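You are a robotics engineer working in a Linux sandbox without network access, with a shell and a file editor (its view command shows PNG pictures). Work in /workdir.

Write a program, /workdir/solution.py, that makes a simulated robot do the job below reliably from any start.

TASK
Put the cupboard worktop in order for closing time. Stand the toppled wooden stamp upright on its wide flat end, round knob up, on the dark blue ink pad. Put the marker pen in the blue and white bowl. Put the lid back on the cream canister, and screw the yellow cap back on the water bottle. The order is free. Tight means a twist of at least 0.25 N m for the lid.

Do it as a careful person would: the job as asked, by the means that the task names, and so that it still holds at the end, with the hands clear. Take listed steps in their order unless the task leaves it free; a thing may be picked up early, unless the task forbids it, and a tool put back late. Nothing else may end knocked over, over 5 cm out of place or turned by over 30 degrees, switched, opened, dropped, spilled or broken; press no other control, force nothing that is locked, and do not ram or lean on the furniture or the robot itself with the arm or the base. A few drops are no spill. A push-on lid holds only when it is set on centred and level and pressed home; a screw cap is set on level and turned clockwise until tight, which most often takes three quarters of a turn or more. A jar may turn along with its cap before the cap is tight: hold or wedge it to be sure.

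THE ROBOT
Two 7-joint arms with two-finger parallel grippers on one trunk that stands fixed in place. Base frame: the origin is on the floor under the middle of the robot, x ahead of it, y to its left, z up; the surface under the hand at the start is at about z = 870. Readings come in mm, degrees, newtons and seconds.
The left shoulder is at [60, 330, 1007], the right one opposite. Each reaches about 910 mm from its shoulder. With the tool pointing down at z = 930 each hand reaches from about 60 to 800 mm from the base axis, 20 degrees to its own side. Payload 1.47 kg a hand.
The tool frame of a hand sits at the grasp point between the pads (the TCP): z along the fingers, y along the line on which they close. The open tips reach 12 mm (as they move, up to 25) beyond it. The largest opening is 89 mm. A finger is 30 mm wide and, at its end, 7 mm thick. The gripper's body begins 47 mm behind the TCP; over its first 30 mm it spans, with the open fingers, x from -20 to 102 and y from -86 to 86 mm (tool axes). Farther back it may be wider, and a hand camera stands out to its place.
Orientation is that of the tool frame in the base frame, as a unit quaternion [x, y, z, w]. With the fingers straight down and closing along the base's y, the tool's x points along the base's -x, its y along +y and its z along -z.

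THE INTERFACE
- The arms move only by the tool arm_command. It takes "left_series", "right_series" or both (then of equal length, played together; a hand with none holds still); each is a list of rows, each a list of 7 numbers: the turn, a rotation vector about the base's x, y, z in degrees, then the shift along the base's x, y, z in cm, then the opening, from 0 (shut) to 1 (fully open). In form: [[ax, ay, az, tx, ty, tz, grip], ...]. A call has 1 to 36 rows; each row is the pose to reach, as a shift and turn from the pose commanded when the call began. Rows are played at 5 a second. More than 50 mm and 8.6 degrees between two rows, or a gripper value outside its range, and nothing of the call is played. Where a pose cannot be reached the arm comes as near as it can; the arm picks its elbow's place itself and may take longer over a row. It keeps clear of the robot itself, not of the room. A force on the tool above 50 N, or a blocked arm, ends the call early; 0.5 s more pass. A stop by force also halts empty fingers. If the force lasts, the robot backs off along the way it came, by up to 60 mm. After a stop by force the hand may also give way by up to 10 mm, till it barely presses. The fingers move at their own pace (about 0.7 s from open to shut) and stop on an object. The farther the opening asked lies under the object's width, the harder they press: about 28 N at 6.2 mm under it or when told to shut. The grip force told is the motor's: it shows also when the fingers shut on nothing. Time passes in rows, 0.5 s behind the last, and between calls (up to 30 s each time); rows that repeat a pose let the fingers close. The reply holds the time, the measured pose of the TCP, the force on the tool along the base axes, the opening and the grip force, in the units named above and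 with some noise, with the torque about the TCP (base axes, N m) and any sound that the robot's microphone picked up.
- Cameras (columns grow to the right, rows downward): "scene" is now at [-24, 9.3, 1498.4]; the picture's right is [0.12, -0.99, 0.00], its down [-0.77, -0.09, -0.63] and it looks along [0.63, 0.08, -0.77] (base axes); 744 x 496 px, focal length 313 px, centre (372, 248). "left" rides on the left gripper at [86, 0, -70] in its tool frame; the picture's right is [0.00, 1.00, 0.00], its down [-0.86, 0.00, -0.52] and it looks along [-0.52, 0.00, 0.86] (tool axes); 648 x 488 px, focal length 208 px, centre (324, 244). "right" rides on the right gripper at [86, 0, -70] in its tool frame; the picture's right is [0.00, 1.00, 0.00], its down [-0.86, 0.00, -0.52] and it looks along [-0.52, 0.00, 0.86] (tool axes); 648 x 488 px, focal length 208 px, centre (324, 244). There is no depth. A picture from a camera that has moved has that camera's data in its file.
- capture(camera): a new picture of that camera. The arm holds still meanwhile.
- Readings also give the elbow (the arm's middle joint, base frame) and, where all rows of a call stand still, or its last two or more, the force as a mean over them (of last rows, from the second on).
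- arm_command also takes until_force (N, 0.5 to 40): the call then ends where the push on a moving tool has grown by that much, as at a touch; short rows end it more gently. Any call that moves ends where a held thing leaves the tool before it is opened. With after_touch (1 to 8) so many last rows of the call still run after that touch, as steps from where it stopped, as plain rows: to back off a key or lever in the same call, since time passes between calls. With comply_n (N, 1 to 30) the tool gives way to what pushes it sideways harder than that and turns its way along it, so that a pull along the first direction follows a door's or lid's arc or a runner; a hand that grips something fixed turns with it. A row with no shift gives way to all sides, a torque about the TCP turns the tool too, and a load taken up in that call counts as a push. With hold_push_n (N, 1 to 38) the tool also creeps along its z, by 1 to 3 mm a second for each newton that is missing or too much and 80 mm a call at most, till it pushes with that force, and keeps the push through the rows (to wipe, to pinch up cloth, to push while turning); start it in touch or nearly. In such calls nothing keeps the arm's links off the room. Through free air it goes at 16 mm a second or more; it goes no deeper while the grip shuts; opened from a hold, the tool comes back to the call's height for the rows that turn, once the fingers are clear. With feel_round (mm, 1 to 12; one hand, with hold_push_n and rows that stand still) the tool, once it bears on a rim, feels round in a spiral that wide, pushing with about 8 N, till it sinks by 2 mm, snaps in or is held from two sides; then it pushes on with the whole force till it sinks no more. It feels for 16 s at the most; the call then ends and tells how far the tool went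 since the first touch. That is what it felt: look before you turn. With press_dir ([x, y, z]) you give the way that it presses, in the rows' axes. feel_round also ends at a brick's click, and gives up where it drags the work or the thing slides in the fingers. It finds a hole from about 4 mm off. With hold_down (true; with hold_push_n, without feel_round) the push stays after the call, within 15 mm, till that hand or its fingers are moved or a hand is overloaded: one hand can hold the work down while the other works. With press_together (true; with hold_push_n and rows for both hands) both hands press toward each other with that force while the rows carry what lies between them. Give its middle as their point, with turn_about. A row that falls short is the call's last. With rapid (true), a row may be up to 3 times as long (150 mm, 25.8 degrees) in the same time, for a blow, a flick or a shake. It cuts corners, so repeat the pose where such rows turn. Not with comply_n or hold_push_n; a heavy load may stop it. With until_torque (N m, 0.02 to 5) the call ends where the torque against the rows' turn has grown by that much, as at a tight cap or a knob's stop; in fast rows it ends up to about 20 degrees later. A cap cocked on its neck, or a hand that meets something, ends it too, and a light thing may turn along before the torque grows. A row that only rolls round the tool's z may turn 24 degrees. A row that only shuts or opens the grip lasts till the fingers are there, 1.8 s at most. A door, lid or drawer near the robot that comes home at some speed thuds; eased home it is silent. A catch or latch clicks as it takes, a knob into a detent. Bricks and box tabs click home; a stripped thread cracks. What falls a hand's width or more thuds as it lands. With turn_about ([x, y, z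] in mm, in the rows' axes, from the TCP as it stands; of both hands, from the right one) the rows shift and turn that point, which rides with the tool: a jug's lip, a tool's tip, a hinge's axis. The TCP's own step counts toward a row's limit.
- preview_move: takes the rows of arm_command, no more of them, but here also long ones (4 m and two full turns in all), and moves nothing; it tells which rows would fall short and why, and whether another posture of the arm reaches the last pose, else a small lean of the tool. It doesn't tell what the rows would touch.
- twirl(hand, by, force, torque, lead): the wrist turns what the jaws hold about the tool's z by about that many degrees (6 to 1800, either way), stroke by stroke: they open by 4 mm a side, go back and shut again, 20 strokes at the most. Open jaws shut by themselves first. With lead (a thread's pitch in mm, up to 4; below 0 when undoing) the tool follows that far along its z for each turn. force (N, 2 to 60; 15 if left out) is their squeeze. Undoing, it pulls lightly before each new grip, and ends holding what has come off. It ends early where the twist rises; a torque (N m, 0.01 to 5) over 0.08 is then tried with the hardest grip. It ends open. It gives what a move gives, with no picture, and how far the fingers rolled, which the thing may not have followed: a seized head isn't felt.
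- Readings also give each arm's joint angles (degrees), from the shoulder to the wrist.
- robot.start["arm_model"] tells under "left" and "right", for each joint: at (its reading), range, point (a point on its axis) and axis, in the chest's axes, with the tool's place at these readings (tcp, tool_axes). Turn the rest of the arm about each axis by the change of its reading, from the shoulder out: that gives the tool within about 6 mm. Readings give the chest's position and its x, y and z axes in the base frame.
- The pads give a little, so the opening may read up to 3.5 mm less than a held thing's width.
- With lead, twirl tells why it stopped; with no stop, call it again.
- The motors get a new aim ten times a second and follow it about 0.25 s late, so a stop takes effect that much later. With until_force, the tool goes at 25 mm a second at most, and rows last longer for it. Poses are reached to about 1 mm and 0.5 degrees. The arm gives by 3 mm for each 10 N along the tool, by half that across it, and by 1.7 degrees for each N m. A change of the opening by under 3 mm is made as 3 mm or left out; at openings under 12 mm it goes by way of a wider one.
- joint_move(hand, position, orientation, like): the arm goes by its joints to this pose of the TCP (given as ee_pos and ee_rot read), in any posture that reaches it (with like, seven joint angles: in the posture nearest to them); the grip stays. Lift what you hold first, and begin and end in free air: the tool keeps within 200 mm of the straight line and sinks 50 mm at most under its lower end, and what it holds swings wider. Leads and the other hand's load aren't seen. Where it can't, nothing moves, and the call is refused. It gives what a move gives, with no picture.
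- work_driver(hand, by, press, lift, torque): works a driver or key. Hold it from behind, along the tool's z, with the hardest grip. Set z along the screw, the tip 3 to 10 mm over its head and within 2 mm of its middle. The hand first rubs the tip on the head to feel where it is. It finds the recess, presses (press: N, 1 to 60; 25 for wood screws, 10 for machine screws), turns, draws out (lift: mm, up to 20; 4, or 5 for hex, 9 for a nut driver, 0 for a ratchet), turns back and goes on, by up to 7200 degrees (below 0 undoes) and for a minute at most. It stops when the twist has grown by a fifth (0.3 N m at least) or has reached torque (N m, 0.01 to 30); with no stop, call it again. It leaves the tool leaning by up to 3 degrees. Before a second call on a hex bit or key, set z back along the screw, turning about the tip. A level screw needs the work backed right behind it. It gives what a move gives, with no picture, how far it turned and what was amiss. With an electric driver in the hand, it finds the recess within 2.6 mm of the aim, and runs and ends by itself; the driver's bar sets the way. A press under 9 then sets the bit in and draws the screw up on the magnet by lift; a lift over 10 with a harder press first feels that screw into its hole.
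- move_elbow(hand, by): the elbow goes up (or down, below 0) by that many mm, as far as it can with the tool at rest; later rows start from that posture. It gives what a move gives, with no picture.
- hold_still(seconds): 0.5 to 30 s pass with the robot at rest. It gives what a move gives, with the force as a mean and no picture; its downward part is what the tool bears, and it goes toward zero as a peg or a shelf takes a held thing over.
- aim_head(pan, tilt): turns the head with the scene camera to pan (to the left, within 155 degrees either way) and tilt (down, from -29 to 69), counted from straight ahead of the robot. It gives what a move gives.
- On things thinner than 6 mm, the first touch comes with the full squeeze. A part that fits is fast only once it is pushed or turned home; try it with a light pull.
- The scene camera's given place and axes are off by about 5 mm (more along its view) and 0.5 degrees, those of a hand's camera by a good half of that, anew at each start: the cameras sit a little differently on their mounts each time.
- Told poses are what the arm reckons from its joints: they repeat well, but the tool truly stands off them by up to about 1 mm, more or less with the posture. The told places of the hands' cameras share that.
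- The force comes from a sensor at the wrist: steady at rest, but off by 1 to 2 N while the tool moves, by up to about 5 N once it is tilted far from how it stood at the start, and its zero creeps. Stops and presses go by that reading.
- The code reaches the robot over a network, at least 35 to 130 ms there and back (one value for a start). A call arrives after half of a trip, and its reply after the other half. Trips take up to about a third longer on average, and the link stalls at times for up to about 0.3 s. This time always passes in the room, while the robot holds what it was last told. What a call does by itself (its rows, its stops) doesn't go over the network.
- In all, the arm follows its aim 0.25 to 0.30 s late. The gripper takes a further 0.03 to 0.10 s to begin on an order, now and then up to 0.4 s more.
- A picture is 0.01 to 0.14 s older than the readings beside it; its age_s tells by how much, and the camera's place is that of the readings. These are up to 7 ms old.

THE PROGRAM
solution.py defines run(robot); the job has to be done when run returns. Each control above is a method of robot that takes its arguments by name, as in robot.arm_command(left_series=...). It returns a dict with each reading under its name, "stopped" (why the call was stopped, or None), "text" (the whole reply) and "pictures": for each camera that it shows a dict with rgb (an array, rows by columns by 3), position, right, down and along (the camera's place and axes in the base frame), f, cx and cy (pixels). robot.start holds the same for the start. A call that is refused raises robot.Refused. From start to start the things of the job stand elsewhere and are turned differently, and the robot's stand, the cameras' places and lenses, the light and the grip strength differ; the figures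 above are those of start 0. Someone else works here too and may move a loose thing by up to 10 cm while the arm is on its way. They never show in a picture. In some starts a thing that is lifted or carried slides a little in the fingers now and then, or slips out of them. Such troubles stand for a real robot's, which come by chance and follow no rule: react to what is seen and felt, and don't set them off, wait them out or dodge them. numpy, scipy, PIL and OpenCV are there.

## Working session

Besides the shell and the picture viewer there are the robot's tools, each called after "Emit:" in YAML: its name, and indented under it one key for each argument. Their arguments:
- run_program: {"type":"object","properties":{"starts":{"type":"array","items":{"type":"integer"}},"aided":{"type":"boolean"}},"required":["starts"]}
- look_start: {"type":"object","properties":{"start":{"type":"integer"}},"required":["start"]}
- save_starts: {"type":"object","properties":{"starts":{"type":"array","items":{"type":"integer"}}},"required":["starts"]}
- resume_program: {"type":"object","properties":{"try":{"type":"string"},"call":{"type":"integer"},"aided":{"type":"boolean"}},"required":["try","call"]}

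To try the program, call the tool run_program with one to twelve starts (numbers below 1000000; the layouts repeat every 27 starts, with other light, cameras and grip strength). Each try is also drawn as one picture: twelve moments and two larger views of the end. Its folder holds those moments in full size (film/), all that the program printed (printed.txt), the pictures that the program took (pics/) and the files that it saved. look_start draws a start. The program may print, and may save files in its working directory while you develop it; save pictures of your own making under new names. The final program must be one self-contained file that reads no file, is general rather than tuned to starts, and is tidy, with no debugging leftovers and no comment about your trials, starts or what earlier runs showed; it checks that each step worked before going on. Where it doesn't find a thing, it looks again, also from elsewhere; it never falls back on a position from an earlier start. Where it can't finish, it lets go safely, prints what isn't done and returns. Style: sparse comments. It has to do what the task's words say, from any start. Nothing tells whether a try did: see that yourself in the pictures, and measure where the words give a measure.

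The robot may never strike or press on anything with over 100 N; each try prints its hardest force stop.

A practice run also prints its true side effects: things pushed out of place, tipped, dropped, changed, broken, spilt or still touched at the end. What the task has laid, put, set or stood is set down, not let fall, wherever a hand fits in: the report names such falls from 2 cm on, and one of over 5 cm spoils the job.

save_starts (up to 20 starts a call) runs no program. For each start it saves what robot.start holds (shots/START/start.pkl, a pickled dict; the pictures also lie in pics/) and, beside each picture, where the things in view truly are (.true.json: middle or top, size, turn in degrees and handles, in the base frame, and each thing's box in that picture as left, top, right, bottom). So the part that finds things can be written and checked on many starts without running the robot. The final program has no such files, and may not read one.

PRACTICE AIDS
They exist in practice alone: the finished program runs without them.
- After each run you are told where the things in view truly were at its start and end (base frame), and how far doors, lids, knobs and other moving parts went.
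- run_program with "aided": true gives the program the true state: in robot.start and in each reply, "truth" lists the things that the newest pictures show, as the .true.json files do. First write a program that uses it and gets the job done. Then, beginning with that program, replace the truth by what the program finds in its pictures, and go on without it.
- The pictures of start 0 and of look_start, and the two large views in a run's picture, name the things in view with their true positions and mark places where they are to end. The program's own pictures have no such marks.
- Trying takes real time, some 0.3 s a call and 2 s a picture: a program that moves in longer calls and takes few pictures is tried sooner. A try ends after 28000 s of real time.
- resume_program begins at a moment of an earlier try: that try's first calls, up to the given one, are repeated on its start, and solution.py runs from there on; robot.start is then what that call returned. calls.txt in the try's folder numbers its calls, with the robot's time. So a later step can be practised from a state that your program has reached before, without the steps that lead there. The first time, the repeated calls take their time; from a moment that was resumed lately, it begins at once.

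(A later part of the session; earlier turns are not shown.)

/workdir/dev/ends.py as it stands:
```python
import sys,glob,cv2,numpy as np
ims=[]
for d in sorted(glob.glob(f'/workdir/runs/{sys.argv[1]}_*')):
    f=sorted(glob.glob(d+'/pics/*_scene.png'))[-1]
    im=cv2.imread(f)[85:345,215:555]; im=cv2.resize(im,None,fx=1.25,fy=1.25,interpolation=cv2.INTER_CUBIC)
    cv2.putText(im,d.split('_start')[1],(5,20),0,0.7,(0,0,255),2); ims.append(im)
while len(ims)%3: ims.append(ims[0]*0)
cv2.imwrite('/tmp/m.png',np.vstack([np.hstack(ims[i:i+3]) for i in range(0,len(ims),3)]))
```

View /tmp/m.png

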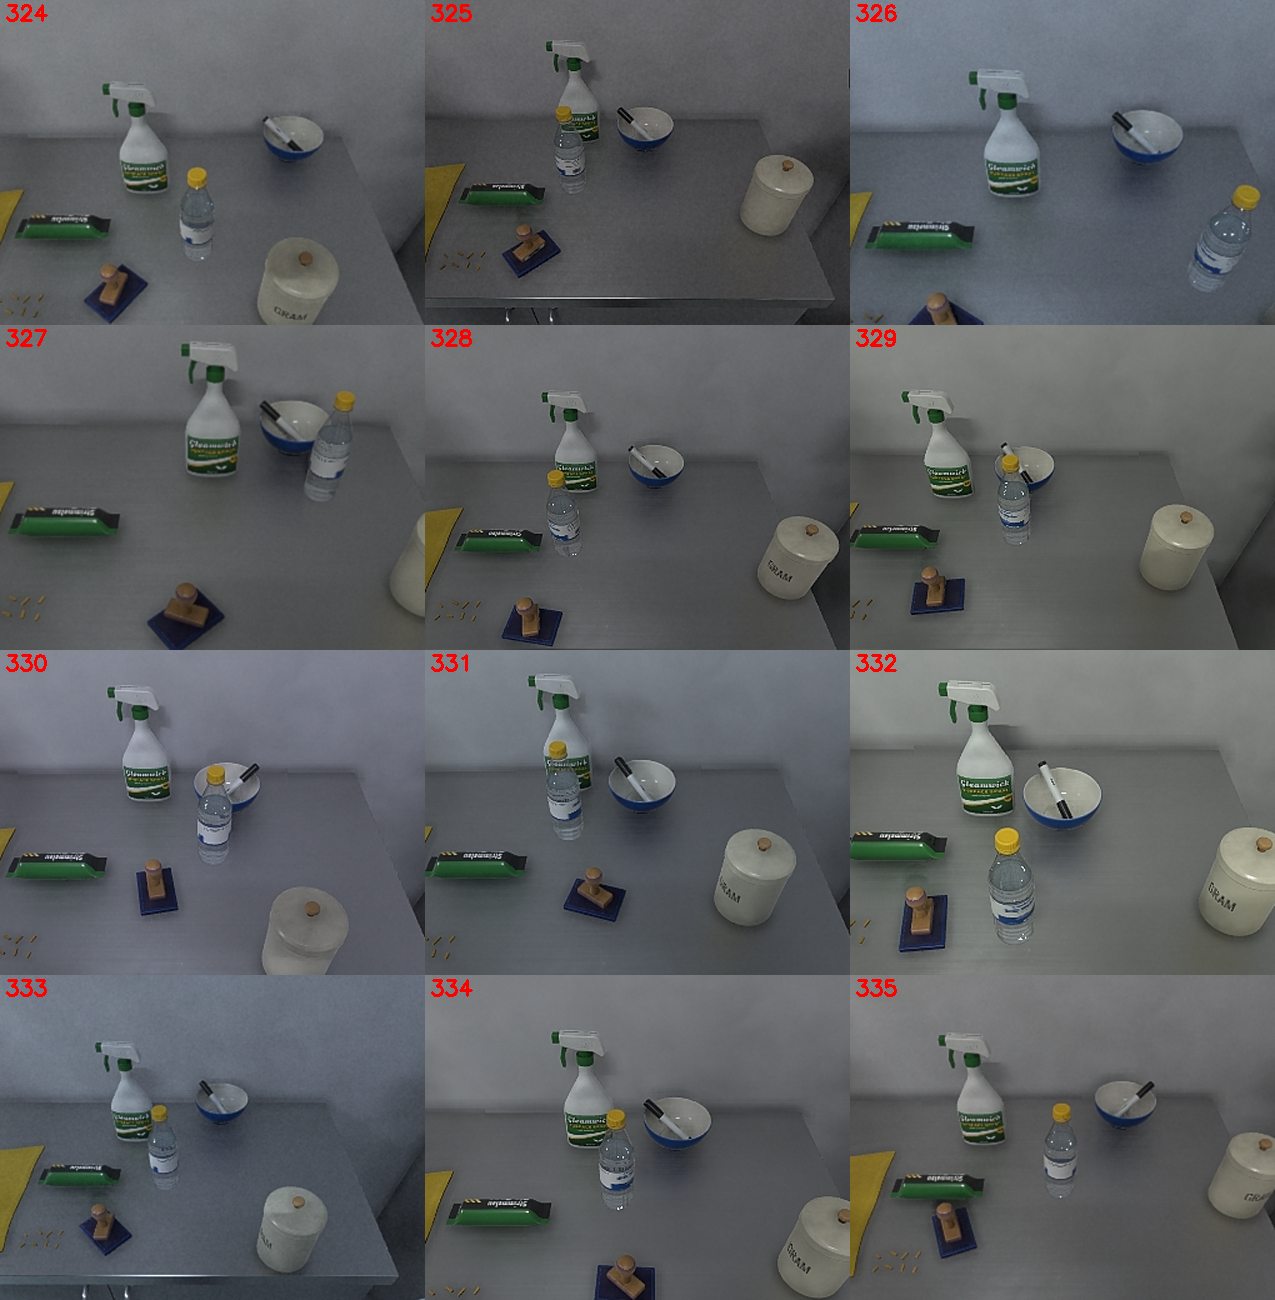

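Emit:
run_program:
  starts: [336,337,338,339,340,341,342,344,345,346,347,348]

```text
start 336: the program ran to its end; ended at 339 s after 159 calls; force stops 0; side effects: none; picture: runs/045_start336/film.png
truly, at the start (base frame, mm): rubber stamp middle [419.0, 315.0, 886.0], turned 100.0 degrees; ink pad middle [511.0, 150.0, 876.0], turned -167.0 degrees; water bottle middle [635.0, 263.0, 976.0], turned -113.0 degrees; canister middle [382.0, -114.0, 937.0], turned 111.0 degrees; marker pen middle [405.0, -7.0, 879.0], turned -168.0 degrees; cereal bowl middle [752.0, 64.0, 904.0], turned 69.0 degrees; lid middle [400.0, 77.0, 876.0], turned 90.0 degrees; spray bottle trigger middle [720.0, 284.0, 1095.0], turned to -0.0 degrees (shut 0.0, open 20.0); roll of bin bags middle [544.0, 330.0, 896.0], turned 90.0 degrees
truly, at the end (base frame, mm): rubber stamp middle [511.0, 152.0, 922.0], turned 33.0 degrees; ink pad middle [511.0, 150.0, 876.0], turned -167.0 degrees; water bottle middle [635.0, 264.0, 976.0], turned -113.0 degrees; canister middle [383.0, -113.0, 937.0], turned 111.0 degrees; marker pen middle [754.0, 42.0, 919.0], turned 90.0 degrees; cereal bowl middle [752.0, 64.0, 904.0], turned 69.0 degrees; lid middle [635.0, 264.0, 1080.0], turned -133.0 degrees; spray bottle trigger middle [720.0, 284.0, 1095.0], turned to -0.0 degrees (shut 0.0, open 20.0); sev crumb middle [393.0, 370.0, 872.0], turned 149.0 degrees; lid middle [383.0, -114.0, 1014.0], turned 105.0 degrees; roll of bin bags middle [544.0, 330.0, 896.0], turned 90.0 degrees
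truly, parts that move: spray bottle trigger turns from 0 (shut) to 20 (open) degrees: -0 at the start, -0 to -0 on the way, -0 at the end; right store cupboard door turns from 0 (shut) to 108 (open) degrees: 0 at the start, 0 to 0 on the way, 0 at the end

start 337: the program ran to its end; ended at 361 s after 170 calls; force stops 0; side effects: none; picture: runs/045_start337/film.png
truly, at the start (base frame, mm): rubber stamp middle [419.0, 215.0, 886.0], turned 100.0 degrees; ink pad middle [410.0, 81.0, 876.0], turned 91.0 degrees; water bottle middle [578.0, -11.0, 976.0], turned -115.0 degrees; canister middle [447.0, -387.0, 937.0], turned 88.0 degrees; marker pen middle [452.0, -168.0, 879.0], turned 93.0 degrees; cereal bowl middle [726.0, -62.0, 904.0], turned 9.0 degrees; spray bottle trigger middle [720.0, 192.0, 1095.0], turned to -0.0 degrees (shut 0.0, open 20.0); lid middle [400.0, -14.0, 876.0], turned 90.0 degrees; spray bottle middle [720.0, 156.0, 1005.0], turned -90.0 degrees; roll of bin bags middle [544.0, 230.0, 896.0], turned 90.0 degrees; sev crumb middle [394.0, 270.0, 872.0], turned 149.0 degrees
truly, at the end (base frame, mm): rubber stamp middle [412.0, 81.0, 922.0], turned 0.0 degrees; ink pad middle [410.0, 81.0, 876.0], turned 91.0 degrees; water bottle middle [578.0, -12.0, 976.0], turned -113.0 degrees; canister middle [447.0, -387.0, 937.0], turned 88.0 degrees; marker pen middle [736.0, -43.0, 919.0], turned -120.0 degrees; cereal bowl middle [726.0, -62.0, 904.0], turned 9.0 degrees; lid middle [447.0, -387.0, 1013.0], turned 75.0 degrees; spray bottle trigger middle [720.0, 192.0, 1095.0], turned to -0.0 degrees (shut 0.0, open 20.0); microfibre cloth middle [499.0, 521.0, 873.0], its own corners [[673.0, 361.0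, 873.0], [658.0, 684.0, 873.0], [335.0, 675.0, 874.0], [350.0, 352.0, 873.0]], 100% lying open; roll of bin bags middle [544.0, 230.0, 896.0], turned 90.0 degrees
truly, parts that move: spray bottle trigger turns from 0 (shut) to 20 (open) degrees: -0 at the start, -0 to -0 on the way, -0 at the end; right store cupboard door turns from 0 (shut) to 108 (open) degrees: 0 at the start, 0 to 0 on the way, 0 at the end

start 338: the program ran to its end; ended at 339 s after 163 calls; force stops 0; side effects: none; picture: runs/045_start338/film.png
truly, at the start (base frame, mm): rubber stamp middle [369.0, 265.0, 886.0], turned 100.0 degrees; ink pad middle [362.0, 188.0, 876.0], turned -77.0 degrees; water bottle middle [443.0, 31.0, 976.0], turned -56.0 degrees; canister middle [299.0, -108.0, 937.0], turned 164.0 degrees; marker pen middle [538.0, 15.0, 879.0], turned -111.0 degrees; cereal bowl middle [697.0, 17.0, 904.0], turned -168.0 degrees; spray bottle trigger middle [670.0, 249.0, 1095.0], turned to -0.0 degrees (shut 0.0, open 20.0); lid middle [350.0, 43.0, 876.0], turned 90.0 degrees; roll of bin bags middle [494.0, 280.0, 896.0], turned 90.0 degrees; spray bottle middle [670.0, 213.0, 1005.0], turned -90.0 degrees
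truly, at the end (base frame, mm): rubber stamp middle [363.0, 188.0, 922.0], turned -57.0 degrees; ink pad middle [362.0, 188.0, 876.0], turned -77.0 degrees; water bottle middle [442.0, 31.0, 976.0], turned -55.0 degrees; canister middle [299.0, -108.0, 937.0], turned 164.0 degrees; marker pen middle [704.0, 11.0, 925.0], turned 120.0 degrees; cereal bowl middle [697.0, 17.0, 904.0], turned -168.0 degrees; spray bottle trigger middle [670.0, 249.0, 1095.0], turned to -0.0 degrees (shut 0.0, open 20.0); roll of bin bags middle [494.0, 280.0, 896.0], turned 90.0 degrees; lid middle [300.0, -108.0, 1014.0], turned 105.0 degrees; microfibre cloth middle [449.0, 571.0, 873.0], its own corners [[623.0, 411.0, 873.0], [608.0, 734.0, 873.0], [285.0, 725.0, 874.0], [300.0, 402.0, 873.0]], 100% lying open; lid middle [442.0, 31.0, 1080.0], turned 95.0 degrees; spray bottle middle [670.0, 213.0, 1005.0], turned -90.0 degrees
truly, parts that move: spray bottle trigger turns from 0 (shut) to 20 (open) degrees: -0 at the start, -0 to -0 on the way, -0 at the end; right store cupboard door turns from 0 (shut) to 108 (open) degrees: 0 at the start, 0 to 0 on the way, 0 at the end

start 339: the program ran to its end; ended at 480 s after 232 calls; force stops 0; side effects: none; picture: runs/045_start339/film.png
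truly, at the start (base frame, mm): rubber stamp middle [369.0, 315.0, 886.0], turned 100.0 degrees; ink pad middle [312.0, -1.0, 876.0], turned 82.0 degrees; water bottle middle [422.0, 143.0, 976.0], turned 80.0 degrees; canister middle [441.0, -248.0, 937.0], turned -50.0 degrees; marker pen middle [299.0, -169.0, 879.0], turned 118.0 degrees; cereal bowl middle [747.0, -10.0, 904.0], turned 122.0 degrees; lid middle [383.0, 0.0, 876.0], turned 90.0 degrees; spray bottle trigger middle [703.0, 207.0, 1095.0], turned to -0.0 degrees (shut 0.0, open 20.0); lid middle [603.0, -200.0, 892.0], turned 90.0 degrees; roll of bin bags middle [494.0, 330.0, 896.0], turned 90.0 degrees; sev crumb middle [344.0, 370.0, 872.0], turned 149.0 degrees; sev crumb middle [320.0, 367.0, 872.0], turned 180.0 degrees
truly, at the end (base frame, mm): rubber stamp middle [312.0, -1.0, 922.0], turned 83.0 degrees; ink pad middle [312.0, -1.0, 876.0], turned 82.0 degrees; water bottle middle [422.0, 143.0, 976.0], turned 80.0 degrees; canister middle [442.0, -248.0, 937.0], turned -50.0 degrees; marker pen middle [757.0, 10.0, 919.0], turned -120.0 degrees; cereal bowl middle [747.0, -10.0, 904.0], turned 122.0 degrees; lid middle [442.0, -248.0, 1014.0], turned 90.0 degrees; lid middle [422.0, 143.0, 1080.0], turned -67.0 degrees; roll of bin bags middle [494.0, 330.0, 896.0], turned 90.0 degrees; spray bottle trigger middle [703.0, 207.0, 1095.0], turned to -0.0 degrees (shut 0.0, open 20.0); sev crumb middle [344.0, 370.0, 872.0], turned 149.0 degrees; sev crumb middle [320.0, 393.0, 872.0], turned -114.0 degrees; microfibre cloth middle [449.0, 621.0, 873.0], its own corners [[623.0, 460.0, 873.0], [608.0, 784.0, 873.0], [285.0, 775.0, 874.0], [300.0, 452.0, 873.0]], 100% lying open
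truly, parts that move: spray bottle trigger turns from 0 (shut) to 20 (open) degrees: -0 at the start, -0 to -0 on the way, -0 at the end; right store cupboard door turns from 0 (shut) to 108 (open) degrees: 0 at the start, 0 to 0 on the way, 0 at the end
Trouble: the pad is not where it was.
Trouble: the stamp slipped out of the fingers.

start 340: the program ran to its end; ended at 300 s after 156 calls; force stops 0; side effects: none; picture: runs/045_start340/film.png
truly, at the start (base frame, mm): rubber stamp middle [360.0, 277.0, 886.0], turned 102.0 degrees; ink pad middle [373.0, 204.0, 876.0], turned -46.0 degrees; water bottle middle [368.0, -99.0, 976.0], turned 132.0 degrees; canister middle [330.0, -330.0, 937.0], turned 33.0 degrees; marker pen middle [435.0, 40.0, 879.0], turned -94.0 degrees; cereal bowl middle [661.0, 14.0, 904.0], turned -46.0 degrees; lid middle [350.0, 22.0, 876.0], turned 90.0 degrees; spray bottle trigger middle [670.0, 228.0, 1095.0], turned to -0.0 degrees (shut 0.0, open 20.0)
truly, at the end (base frame, mm): rubber stamp middle [373.0, 205.0, 922.0], turned -166.0 degrees; ink pad middle [373.0, 204.0, 876.0], turned -46.0 degrees; water bottle middle [370.0, -100.0, 976.0], turned 126.0 degrees; canister middle [330.0, -331.0, 937.0], turned 33.0 degrees; marker pen middle [672.0, 33.0, 919.0], turned -121.0 degrees; cereal bowl middle [661.0, 14.0, 904.0], turned -46.0 degrees; lid middle [330.0, -331.0, 1013.0], turned 60.0 degrees; spray bottle trigger middle [670.0, 228.0, 1095.0], turned to -0.0 degrees (shut 0.0, open 20.0); lid middle [370.0, -100.0, 1080.0], turned 148.0 degrees; roll of bin bags middle [494.0, 280.0, 896.0], turned 90.0 degrees; microfibre cloth middle [449.0, 571.0, 873.0], its own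 corners [[623.0, 411.0, 873.0], [608.0, 734.0, 873.0], [285.0, 725.0, 874.0], [300.0, 402.0, 873.0]], 100% lying open
truly, parts that move: spray bottle trigger turns from 0 (shut) to 20 (open) degrees: -0 at the start, -0 to -0 on the way, -0 at the end; right store cupboard door turns from 0 (shut) to 108 (open) degrees: 0 at the start, 0 to 0 on the way, 0 at the end

start 341: the program ran to its end; ended at 348 s after 160 calls; force stops 0; side effects: none; picture: runs/045_start341/film.png
truly, at the start (base frame, mm): rubber stamp middle [369.0, 265.0, 886.0], turned 100.0 degrees; ink pad middle [550.0, 82.0, 876.0], turned -28.0 degrees; water bottle middle [411.0, 49.0, 976.0], turned 150.0 degrees; canister middle [388.0, -318.0, 937.0], turned -122.0 degrees; marker pen middle [531.0, -102.0, 879.0], turned 5.0 degrees; cereal bowl middle [732.0, -134.0, 904.0], turned -58.0 degrees; spray bottle trigger middle [670.0, 77.0, 1095.0], turned to -0.0 degrees (shut 0.0, open 20.0); lid middle [350.0, -130.0, 876.0], turned 90.0 degrees
truly, at the end (base frame, mm): rubber stamp middle [550.0, 84.0, 922.0], turned -18.0 degrees; ink pad middle [550.0, 82.0, 876.0], turned -28.0 degrees; water bottle middle [411.0, 49.0, 976.0], turned 152.0 degrees; canister middle [390.0, -317.0, 937.0], turned -123.0 degrees; marker pen middle [743.0, -115.0, 919.0], turned 61.0 degrees; cereal bowl middle [732.0, -134.0, 904.0], turned -58.0 degrees; lid middle [390.0, -317.0, 1013.0], turned 105.0 degrees; roll of bin bags middle [494.0, 280.0, 896.0], turned 90.0 degrees; lid middle [411.0, 49.0, 1080.0], turned -171.0 degrees; microfibre cloth middle [449.0, 571.0, 873.0], its own corners [[623.0, 410.0, 873.0], [608.0, 734.0, 873.0], [285.0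, 725.0, 874.0], [300.0, 402.0, 873.0]], 100% lying open
truly, parts that move: spray bottle trigger turns from 0 (shut) to 20 (open) degrees: -0 at the start, -0 to -0 on the way, -0 at the end; right store cupboard door turns from 0 (shut) to 108 (open) degrees: 0 at the start, 0 to 0 on the way, 0 at the end

start 342: the program ran to its end; ended at 333 s after 163 calls; force stops 0; side effects: none; picture: runs/045_start342/film.png
truly, at the start (base frame, mm): rubber stamp middle [369.0, 265.0, 886.0], turned 100.0 degrees; ink pad middle [390.0, 148.0, 876.0], turned 100.0 degrees; water bottle middle [480.0, -26.0, 976.0], turned 159.0 degrees; canister middle [413.0, -316.0, 937.0], turned -159.0 degrees; marker pen middle [298.0, -117.0, 879.0], turned -52.0 degrees; cereal bowl middle [725.0, -70.0, 904.0], turned -4.0 degrees; lid middle [350.0, 0.0, 876.0], turned 90.0 degrees; spray bottle trigger middle [670.0, 207.0, 1095.0], turned to -0.0 degrees (shut 0.0, open 20.0); lid middle [570.0, -200.0, 892.0], turned 90.0 degrees; roll of bin bags middle [494.0, 280.0, 896.0], turned 90.0 degrees; sev crumb middle [319.0, 318.0, 872.0], turned 180.0 degrees; sev crumb middle [343.0, 320.0, 872.0], turned 149.0 degrees
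truly, at the end (base frame, mm): rubber stamp middle [391.0, 150.0, 922.0], turned -20.0 degrees; ink pad middle [390.0, 148.0, 876.0], turned 100.0 degrees; water bottle middle [481.0, -26.0, 976.0], turned 157.0 degrees; canister middle [414.0, -316.0, 937.0], turned -159.0 degrees; marker pen middle [739.0, -53.0, 919.0], turned 58.0 degrees; cereal bowl middle [725.0, -70.0, 904.0], turned -4.0 degrees; lid middle [414.0, -316.0, 1013.0], turned 75.0 degrees; spray bottle trigger middle [670.0, 207.0, 1095.0], turned to -0.0 degrees (shut 0.0, open 20.0); roll of bin bags middle [494.0, 280.0, 896.0], turned 90.0 degrees; microfibre cloth middle [449.0, 571.0, 873.0], its own corners [[623.0, 411.0, 873.0], [608.0, 734.0, 873.0], [285.0, 725.0, 874.0], [300.0, 402.0, 873.0]], 100% lying open; lid middle [481.0, -26.0, 1080.0], turned -147.0 degrees
truly, parts that move: spray bottle trigger turns from 0 (shut) to 20 (open) degrees: -0 at the start, -0 to -0 on the way, -0 at the end; right store cupboard door turns from 0 (shut) to 108 (open) degrees: 0 at the start, 0 to 0 on the way, 0 at the end

start 344: the program ran to its end; ended at 327 s after 161 calls; force stops 0; side effects: none; picture: runs/045_start344/film.png
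truly, at the start (base frame, mm): rubber stamp middle [419.0, 315.0, 886.0], turned 100.0 degrees; ink pad middle [352.0, 197.0, 876.0], turned -45.0 degrees; water bottle middle [461.0, 36.0, 976.0], turned 128.0 degrees; canister middle [413.0, -200.0, 937.0], turned -90.0 degrees; marker pen middle [323.0, -192.0, 879.0], turned 78.0 degrees; cereal bowl middle [804.0, -52.0, 904.0], turned 131.0 degrees; lid middle [353.0, 0.0, 876.0], turned 90.0 degrees; spray bottle trigger middle [673.0, 207.0, 1095.0], turned to -0.0 degrees (shut 0.0, open 20.0)
truly, at the end (base frame, mm): rubber stamp middle [353.0, 197.0, 922.0], turned -55.0 degrees; ink pad middle [352.0, 197.0, 876.0], turned -45.0 degrees; water bottle middle [461.0, 36.0, 976.0], turned 126.0 degrees; canister middle [414.0, -199.0, 937.0], turned -90.0 degrees; marker pen middle [810.0, -43.0, 925.0], turned 60.0 degrees; cereal bowl middle [804.0, -52.0, 904.0], turned 131.0 degrees; lid middle [414.0, -199.0, 1014.0], turned 90.0 degrees; spray bottle trigger middle [673.0, 207.0, 1095.0], turned to -0.0 degrees (shut 0.0, open 20.0); roll of bin bags middle [544.0, 330.0, 896.0], turned 90.0 degrees; lid middle [461.0, 36.0, 1080.0], turned -86.0 degrees
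truly, parts that move: spray bottle trigger turns from 0 (shut) to 20 (open) degrees: -0 at the start, -0 to -0 on the way, -0 at the end; right store cupboard door turns from 0 (shut) to 108 (open) degrees: 0 at the start, 0 to 0 on the way, 0 at the end

start 345: the program ran to its end; ended at 418 s after 204 calls; force stops 0; side effects: none; picture: runs/045_start345/film.png
truly, at the start (base frame, mm): rubber stamp middle [369.0, 315.0, 886.0], turned 100.0 degrees; ink pad middle [286.0, 231.0, 876.0], turned 106.0 degrees; water bottle middle [408.0, 165.0, 976.0], turned 63.0 degrees; canister middle [320.0, -251.0, 937.0], turned -176.0 degrees; marker pen middle [373.0, -75.0, 879.0], turned -97.0 degrees; cereal bowl middle [708.0, -59.0, 904.0], turned 139.0 degrees; spray bottle trigger middle [632.0, 207.0, 1095.0], turned to -0.0 degrees (shut 0.0, open 20.0); lid middle [312.0, 0.0, 876.0], turned 90.0 degrees; spray bottle middle [632.0, 171.0, 1005.0], turned -90.0 degrees; roll of bin bags middle [494.0, 330.0, 896.0], turned 90.0 degrees; sev crumb middle [343.0, 370.0, 872.0], turned 149.0 degrees; sev crumb middle [319.0, 368.0, 872.0], turned 180.0 degrees; lid middle [532.0, -200.0, 892.0], turned 90.0 degrees; sev crumb middle [320.0, 393.0, 872.0], turned -114.0 degrees; sev crumb middle [316.0, 417.0, 872.0], turned 147.0 degrees
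truly, at the end (base frame, mm): rubber stamp middle [287.0, 231.0, 922.0], turned 136.0 degrees; ink pad middle [286.0, 231.0, 876.0], turned 106.0 degrees; water bottle middle [408.0, 165.0, 976.0], turned 64.0 degrees; canister middle [320.0, -251.0, 937.0], turned -176.0 degrees; marker pen middle [719.0, -41.0, 920.0], turned 59.0 degrees; cereal bowl middle [708.0, -59.0, 904.0], turned 139.0 degrees; lid middle [408.0, 165.0, 1080.0], turned 126.0 degrees; lid middle [321.0, -251.0, 1014.0], turned 105.0 degrees; spray bottle trigger middle [632.0, 207.0, 1095.0], turned to -0.0 degrees (shut 0.0, open 20.0); roll of bin bags middle [494.0, 330.0, 896.0], turned 90.0 degrees; sev crumb middle [348.0, 392.0, 872.0], turned -117.0 degrees; sev crumb middle [343.0, 370.0, 872.0], turned 149.0 degrees; sev crumb middle [320.0, 393.0, 872.0], turned -114.0 degrees; sev crumb middle [316.0, 417.0, 872.0], turned 147.0 degrees; sev crumb middle [319.0, 368.0, 872.0], turned 180.0 degrees; microfibre cloth middle [449.0, 621.0, 873.0], its own corners [[623.0, 461.0, 873.0], [608.0, 784.0, 873.0], [285.0, 775.0, 874.0], [300.0, 452.0, 873.0]], 100% lying open
truly, parts that move: spray bottle trigger turns from 0 (shut) to 20 (open) degrees: -0 at the start, -0 to -0 on the way, -0 at the end; right store cupboard door turns from 0 (shut) to 108 (open) degrees: 0 at the start, 0 to 0 on the way, 0 at the end
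Trouble: the pad is not where it was.

start 346: the program ran to its end; ended at 307 s after 159 calls; force stops 0; side effects: none; picture: runs/045_start346/film.png
truly, at the start (base frame, mm): rubber stamp middle [421.0, 328.0, 886.0], turned 81.0 degrees; ink pad middle [322.0, 280.0, 876.0], turned 176.0 degrees; water bottle middle [495.0, 67.0, 976.0], turned -85.0 degrees; canister middle [435.0, -260.0, 937.0], turned 80.0 degrees; marker pen middle [356.0, -121.0, 879.0], turned -21.0 degrees; cereal bowl middle [716.0, -56.0, 904.0], turned -43.0 degrees; lid middle [350.0, -41.0, 876.0], turned 90.0 degrees; spray bottle trigger middle [670.0, 166.0, 1095.0], turned to -0.0 degrees (shut 0.0, open 20.0)
truly, at the end (base frame, mm): rubber stamp middle [323.0, 279.0, 922.0], turned 17.0 degrees; ink pad middle [322.0, 280.0, 876.0], turned 176.0 degrees; water bottle middle [495.0, 68.0, 976.0], turned -86.0 degrees; canister middle [437.0, -260.0, 937.0], turned 80.0 degrees; marker pen middle [730.0, -38.0, 919.0], turned 59.0 degrees; cereal bowl middle [716.0, -56.0, 904.0], turned -43.0 degrees; lid middle [437.0, -260.0, 1013.0], turned 92.0 degrees; roll of bin bags middle [494.0, 330.0, 896.0], turned 90.0 degrees; spray bottle trigger middle [670.0, 166.0, 1095.0], turned to -0.0 degrees (shut 0.0, open 20.0); lid middle [495.0, 68.0, 1080.0], turned -161.0 degrees; sev crumb middle [320.0, 393.0, 872.0], turned -114.0 degrees; microfibre cloth middle [449.0, 621.0, 873.0], its own corners [[623.0, 461.0, 873.0], [608.0, 784.0, 873.0], [285.0, 775.0, 874.0], [300.0, 452.0, 873.0]], 100% lying open
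truly, parts that move: spray bottle trigger turns from 0 (shut) to 20 (open) degrees: -0 at the start, -0 to -0 on the way, -0 at the end; right store cupboard door turns from 0 (shut) to 108 (open) degrees: 0 at the start, 0 to 0 on the way, 0 at the end

start 347: the program ran to its end; ended at 352 s after 177 calls; force stops 0; side effects: none; picture: runs/045_start347/film.png
truly, at the start (base frame, mm): rubber stamp middle [367.0, 316.0, 886.0], turned 96.0 degrees; ink pad middle [371.0, 247.0, 876.0], turned 163.0 degrees; water bottle middle [555.0, 4.0, 976.0], turned -162.0 degrees; canister middle [441.0, -121.0, 937.0], turned -18.0 degrees; marker pen middle [345.0, -189.0, 879.0], turned 95.0 degrees; cereal bowl middle [722.0, -5.0, 904.0], turned 157.0 degrees; spray bottle trigger middle [714.0, 207.0, 1095.0], turned to -0.0 degrees (shut 0.0, open 20.0); lid middle [394.0, 0.0, 876.0], turned 90.0 degrees; roll of bin bags middle [494.0, 330.0, 896.0], turned 90.0 degrees; spray bottle middle [714.0, 171.0, 1005.0], turned -90.0 degrees
truly, at the end (base frame, mm): rubber stamp middle [373.0, 247.0, 922.0], turned -176.0 degrees; ink pad middle [372.0, 247.0, 876.0], turned 163.0 degrees; water bottle middle [555.0, 4.0, 976.0], turned -164.0 degrees; canister middle [442.0, -120.0, 937.0], turned -18.0 degrees; marker pen middle [734.0, 14.0, 919.0], turned 57.0 degrees; cereal bowl middle [722.0, -5.0, 904.0], turned 157.0 degrees; roll of bin bags middle [494.0, 330.0, 896.0], turned 90.0 degrees; lid middle [442.0, -120.0, 1013.0], turned 105.0 degrees; spray bottle trigger middle [714.0, 207.0, 1095.0], turned to -0.0 degrees (shut 0.0, open 20.0); sev crumb middle [348.0, 392.0, 872.0], turned -117.0 degrees; sev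 crumb middle [343.0, 370.0, 872.0], turned 149.0 degrees; sev crumb middle [320.0, 393.0, 872.0], turned -114.0 degrees; sev crumb middle [319.0, 368.0, 872.0], turned 180.0 degrees; microfibre cloth middle [449.0, 621.0, 873.0], its own corners [[623.0, 461.0, 873.0], [608.0, 784.0, 873.0], [285.0, 775.0, 874.0], [300.0, 452.0, 873.0]], 100% lying open
truly, parts that move: spray bottle trigger turns from 0 (shut) to 20 (open) degrees: -0 at the start, -0 to -0 on the way, -0 at the end; right store cupboard door turns from 0 (shut) to 108 (open) degrees: 0 at the start, 0 to 0 on the way, 0 at the end

start 348: the program ran to its end; ended at 490 s after 226 calls; force stops 0; side effects: none; picture: runs/045_start348/film.png
truly, at the start (base frame, mm): rubber stamp middle [419.0, 265.0, 886.0], turned 100.0 degrees; ink pad middle [408.0, 80.0, 876.0], turned -145.0 degrees; water bottle middle [615.0, 44.0, 976.0], turned 62.0 degrees; canister middle [423.0, -313.0, 937.0], turned -108.0 degrees; marker pen middle [403.0, -174.0, 879.0], turned -167.0 degrees; cereal bowl middle [798.0, -32.0, 904.0], turned 84.0 degrees
truly, at the end (base frame, mm): rubber stamp middle [408.0, 81.0, 922.0], turned -145.0 degrees; ink pad middle [408.0, 80.0, 876.0], turned -145.0 degrees; water bottle middle [614.0, 45.0, 976.0], turned 62.0 degrees; canister middle [424.0, -313.0, 937.0], turned -108.0 degrees; marker pen middle [814.0, -15.0, 919.0], turned -135.0 degrees; cereal bowl middle [798.0, -32.0, 904.0], turned 84.0 degrees; lid middle [424.0, -313.0, 1013.0], turned 74.0 degrees; roll of bin bags middle [544.0, 280.0, 896.0], turned 90.0 degrees; microfibre cloth middle [499.0, 571.0, 873.0], its own corners [[673.0, 411.0, 873.0], [658.0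, 734.0, 873.0], [335.0, 725.0, 874.0], [350.0, 402.0, 873.0]], 100% lying open
truly, parts that move: spray bottle trigger turns from 0 (shut) to 20 (open) degrees: -0 at the start, -0 to -0 on the way, -0 at the end; right store cupboard door turns from 0 (shut) to 108 (open) degrees: 0 at the start, 0 to 0 on the way, 0 at the end
Trouble: the stamp slipped out of the fingers.
Trouble: the stamp slipped out of the fingers.
```

```bash
cd /workdir && python3 dev/ends.py 045 && for d in runs/045_*; do echo "== $d"; cat $d/printed.txt; done; grep -n "not where it was" -B32 -A25 src/*.py | sed -n 1,170p
```

```text
== runs/045_start336
== runs/045_start337
== runs/045_start338
== runs/045_start339
Trouble: the pad is not where it was.
Trouble: the stamp slipped out of the fingers.
== runs/045_start340
== runs/045_start341
== runs/045_start342
== runs/045_start344
== runs/045_start345
Trouble: the pad is not where it was.
== runs/045_start346
== runs/045_start347
== runs/045_start348
Trouble: the stamp slipped out of the fingers.
Trouble: the stamp slipped out of the fingers.
src/50_worker.py-254-            if pose:
src/50_worker.py-255-                self.note(name, pose)
src/50_worker.py-256-            else:
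src/50_worker.py-257-                missing.append(name)
src/50_worker.py-258-        backs = {"bowl": BOWL_R, "spray": 40, "lid": LID_R, "bottle": BOTTLE_R, "canister": CANISTER_R}
src/50_worker.py-259-        self.wall = max([self.at[n].p[0] + size for n, size in backs.items() if n in self.at] + [740])
src/50_worker.py-260-        return missing
src/50_worker.py-261-
src/50_worker.py-262-    def refresh(self, views):
src/50_worker.py-263-        """Follows up things that have left their places, and tells whether there were any."""
src/50_worker.py-264-        changed = False
src/50_worker.py-265-        for name in [name for name in self.loose() if name in self.at]:
src/50_worker.py-266-            pose = self.at[name]
src/50_worker.py-267-            value, seen = score(name, pose, views)
src/50_worker.py-268-            if seen and value < 0.6 and fit({name: pose}, views, (2, 2, 0, 0, 0, 2), reaches=(3,))[1][name] < 0.5:
src/50_worker.py-269-                found = self.find(name, views, around(pose.p, 140), max(0.55, value + 0.22))
src/50_worker.py-270-                if found and differs(name, pose, found, 12):
src/50_worker.py-271-                    self.note(name, found)
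src/50_worker.py-272-                    changed = True
src/50_worker.py-273-        return changed
src/50_worker.py-274-
src/50_worker.py-275-    def locate(self, name, views, least=0.3):
src/50_worker.py-276-        """Measures where a thing is from close by."""
src/50_worker.py-277-        def rated(guess):
src/50_worker.py-278-            pose, quality = self.fitted(name, guess, views)
src/50_worker.py-279-            value, seen = score(name, pose, views)
src/50_worker.py-280-            return quality * (0.6 + (value if seen else 0.25)), pose
src/50_worker.py-281-        best = rated(self.at[name])
src/50_worker.py-282-        elsewhere = best[0] < least + 0.1 and self.find(name, views, around(self.at[name].p, 140), 0.4)
src/50_worker.py-283-        if elsewhere:
src/50_worker.py-284-            best = max(best, rated(elsewhere), key=lambda item: item[0])
src/50_worker.py-285-        if best[0] < least:
src/50_worker.py:286:            raise Trouble(f"the {name} is not where it was")
src/50_worker.py-287-        self.at[name] = best[1]
src/50_worker.py-288-
src/50_worker.py-289-    def measure_load(self, hand, view):
src/50_worker.py-290-        """Measures how the held thing sits between the pads: as it was taken, or else after sliding there."""
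src/50_worker.py-291-        load, tool = self.loads[hand], self.tool(hand)
src/50_worker.py-292-        pads = backed(tool, 10 - tip_depth(load.width))
src/50_worker.py-293-        across, along, turn = {"cap": (0.5, 1.5, 0.0), "lid": (1.0, 0.7, 1.0)}.get(load.name, (1.0, 0.7, 0.5))
src/50_worker.py-294-        for give, least in ((1, 0.4), (4, 0.25)):
src/50_worker.py-295-            slack = (across * give, 1, along * give, 2 * turn, 3 * turn * give, 2 * turn)
src/50_worker.py-296-            poses, quality = fit({load.name: tool @ load.grasp}, [view], slack, pads, reaches=(3 * give, 4, 3, 1.5))
src/50_worker.py-297-            if quality[load.name] > least:
src/50_worker.py-298-                self.loads[hand] = load._replace(grasp=tool.inverse() @ poses[load.name])
src/50_worker.py-299-                return
src/50_worker.py-300-        raise Trouble(f"the {load.name} does not sit in the fingers as it should")
src/50_worker.py-301-
src/50_worker.py-302-    def look_down(self, spots):
src/50_worker.py-303-        """Pictures from over each spot and over its mirror image."""
src/50_worker.py-304-        views = []
src/50_worker.py-305-        for hand in HANDS:
src/50_worker.py-306-            for x, y in spots:
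src/50_worker.py-307-                if self.go(hand, looking_down((x, y * SIDE[hand]))):
src/50_worker.py-308-                    views.append(self.look(hand))
src/50_worker.py-309-            self.park(hand)
src/50_worker.py-310-        return views
src/50_worker.py-311-
```

View /tmp/m.png

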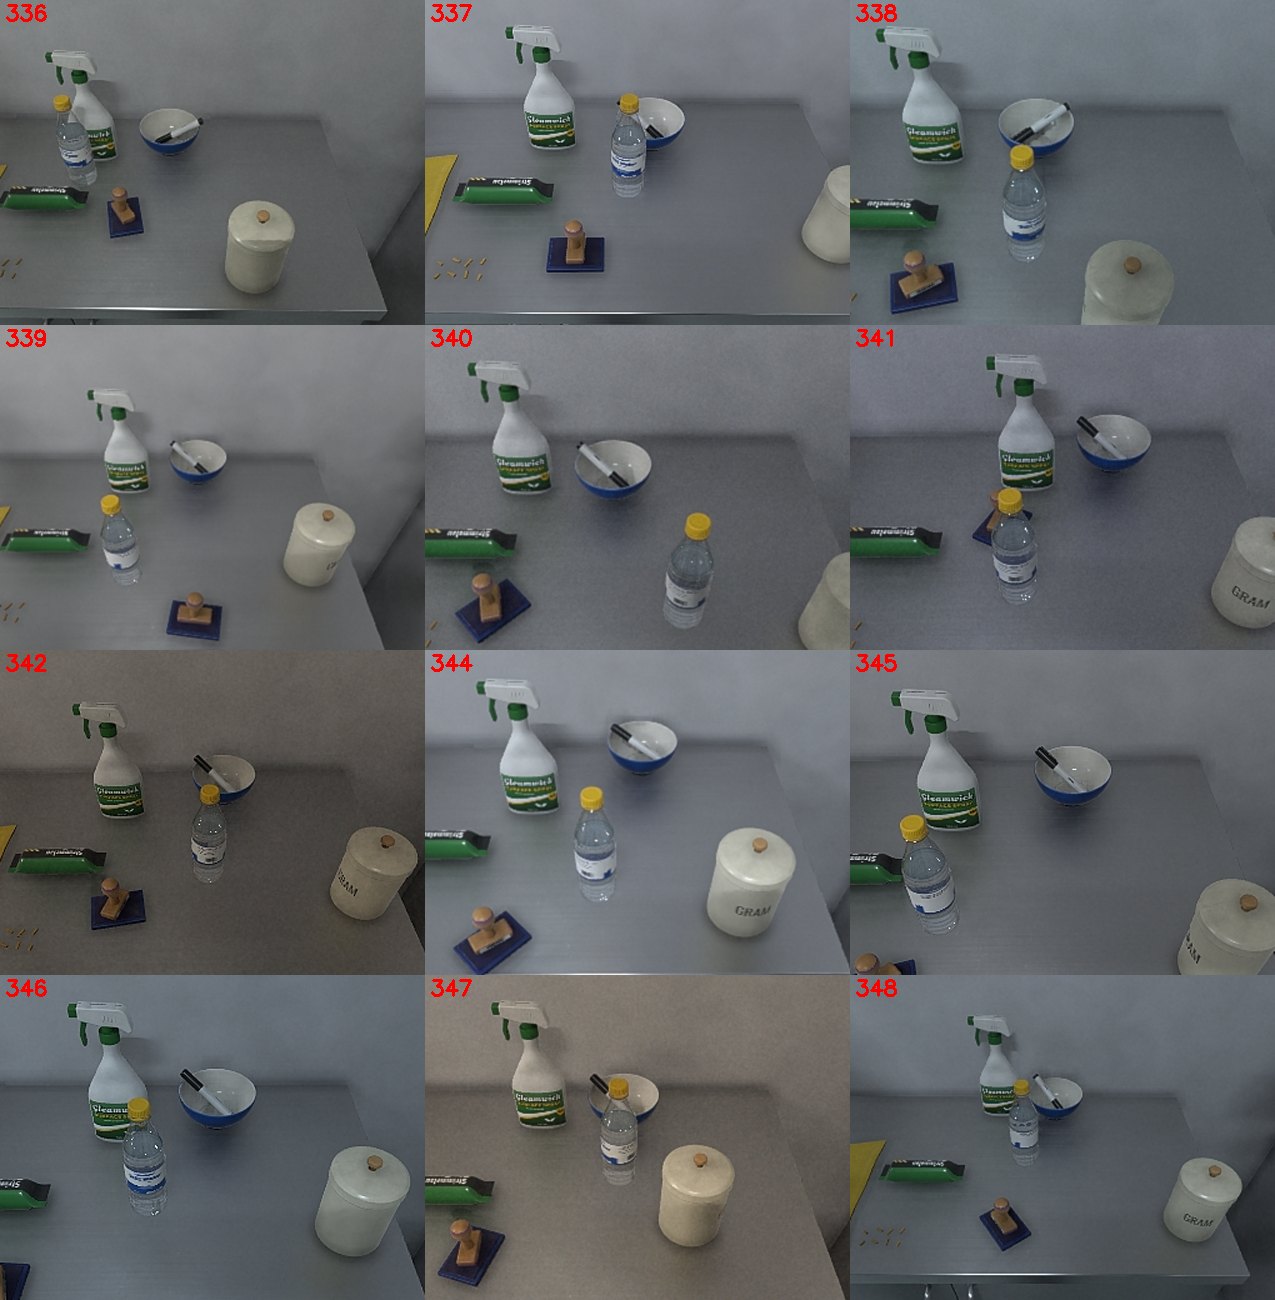

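```bash
cd /workdir && ls src dev && grep -n "pad" src/60*.py | head -40; cat runs/045_start345/calls.txt | cut -c1-110 | sed -n 120,175p
```

```text
dev:
ba.py
base.py
build.sh
capfp.py
carve.py
cc.py
chk.py
cs.py
cu.py
cv.py
e1.py
e2.py
e3.py
ed.py
ehead.py
ends.py
fake.py
fg.py
flip.py
geo.py
hollow.py
ht.py
ht.sh
kin.py
lay.py
log.py
lq.py
lv.py
mkcases.py
mkres.py
ml.py
ml2.py
mont.py
mv.py
ortho.py
pb.py
pp.sh
pr.py
pt.py
pv.py
rc.py
rect.py
rf.py
rg.py
ring.py
rl.py
rs.py
sl.py
slides.py
slides2.py
st.py
summ.py
sv.py
tl.sh
unused.py
vl.py
vt.py
x1.py
x2.py
x3.py
x4.py
x5.py

src:
10_head.py
20_things.py
30_vision.py
40_arm.py
45_plan.py
48_tasks.py
50_worker.py
60_jobs.py
176:        """Tells by the cap's height; a push may have slid it up between the pads, but not down."""
315:        foot = "stamp" in self.at and self.at["pad"].inverse() @ self.at["stamp"]
321:            over, release, _ = self.bring(hand, standing_stamp, "pad")
324:                raise Trouble("the stamp met something over the pad")
331:                raise Trouble("the stamp does not stand on the pad")
120 246.9 s capture
121 247.1 s capture
122 247.2 s capture
123 261.8 s joint_move
124 263.0 s arm_command
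125 263.1 s capture
126 263.3 s capture
127 266.3 s arm_command
128 266.4 s capture
129 267.5 s arm_command
130 271.9 s arm_command
131 273.4 s arm_command
132 275.0 s arm_command
133 275.1 s capture
134 276.9 s arm_command
135 280.5 s arm_command
136 280.6 s capture
137 280.7 s capture
138 280.9 s capture
139 283.4 s arm_command
140 288.0 s arm_command
141 288.1 s capture
142 288.2 s capture
143 289.8 s arm_command
144 292.6 s arm_command
145 294.9 s arm_command
146 296.1 s arm_command
147 298.1 s arm_command
148 300.5 s arm_command
149 305.2 s joint_move
150 306.4 s arm_command
151 306.5 s capture
152 306.6 s capture
153 306.8 s capture
154 309.4 s arm_command
155 310.7 s arm_command
156 310.8 s capture
157 312.1 s arm_command
158 314.3 s arm_command
159 319.2 s arm_command
160 320.5 s arm_command
161 320.6 s capture
162 321.9 s arm_command
163 326.2 s arm_command
164 355.0 s joint_move
165 356.0 s arm_command
166 356.1 s capture
167 356.3 s capture
168 359.4 s arm_command
169 359.5 s capture
170 360.6 s arm_command
171 365.0 s arm_command
172 366.8 s arm_command
173 368.4 s arm_command
174 368.5 s capture
175 371.3 s arm_command
```

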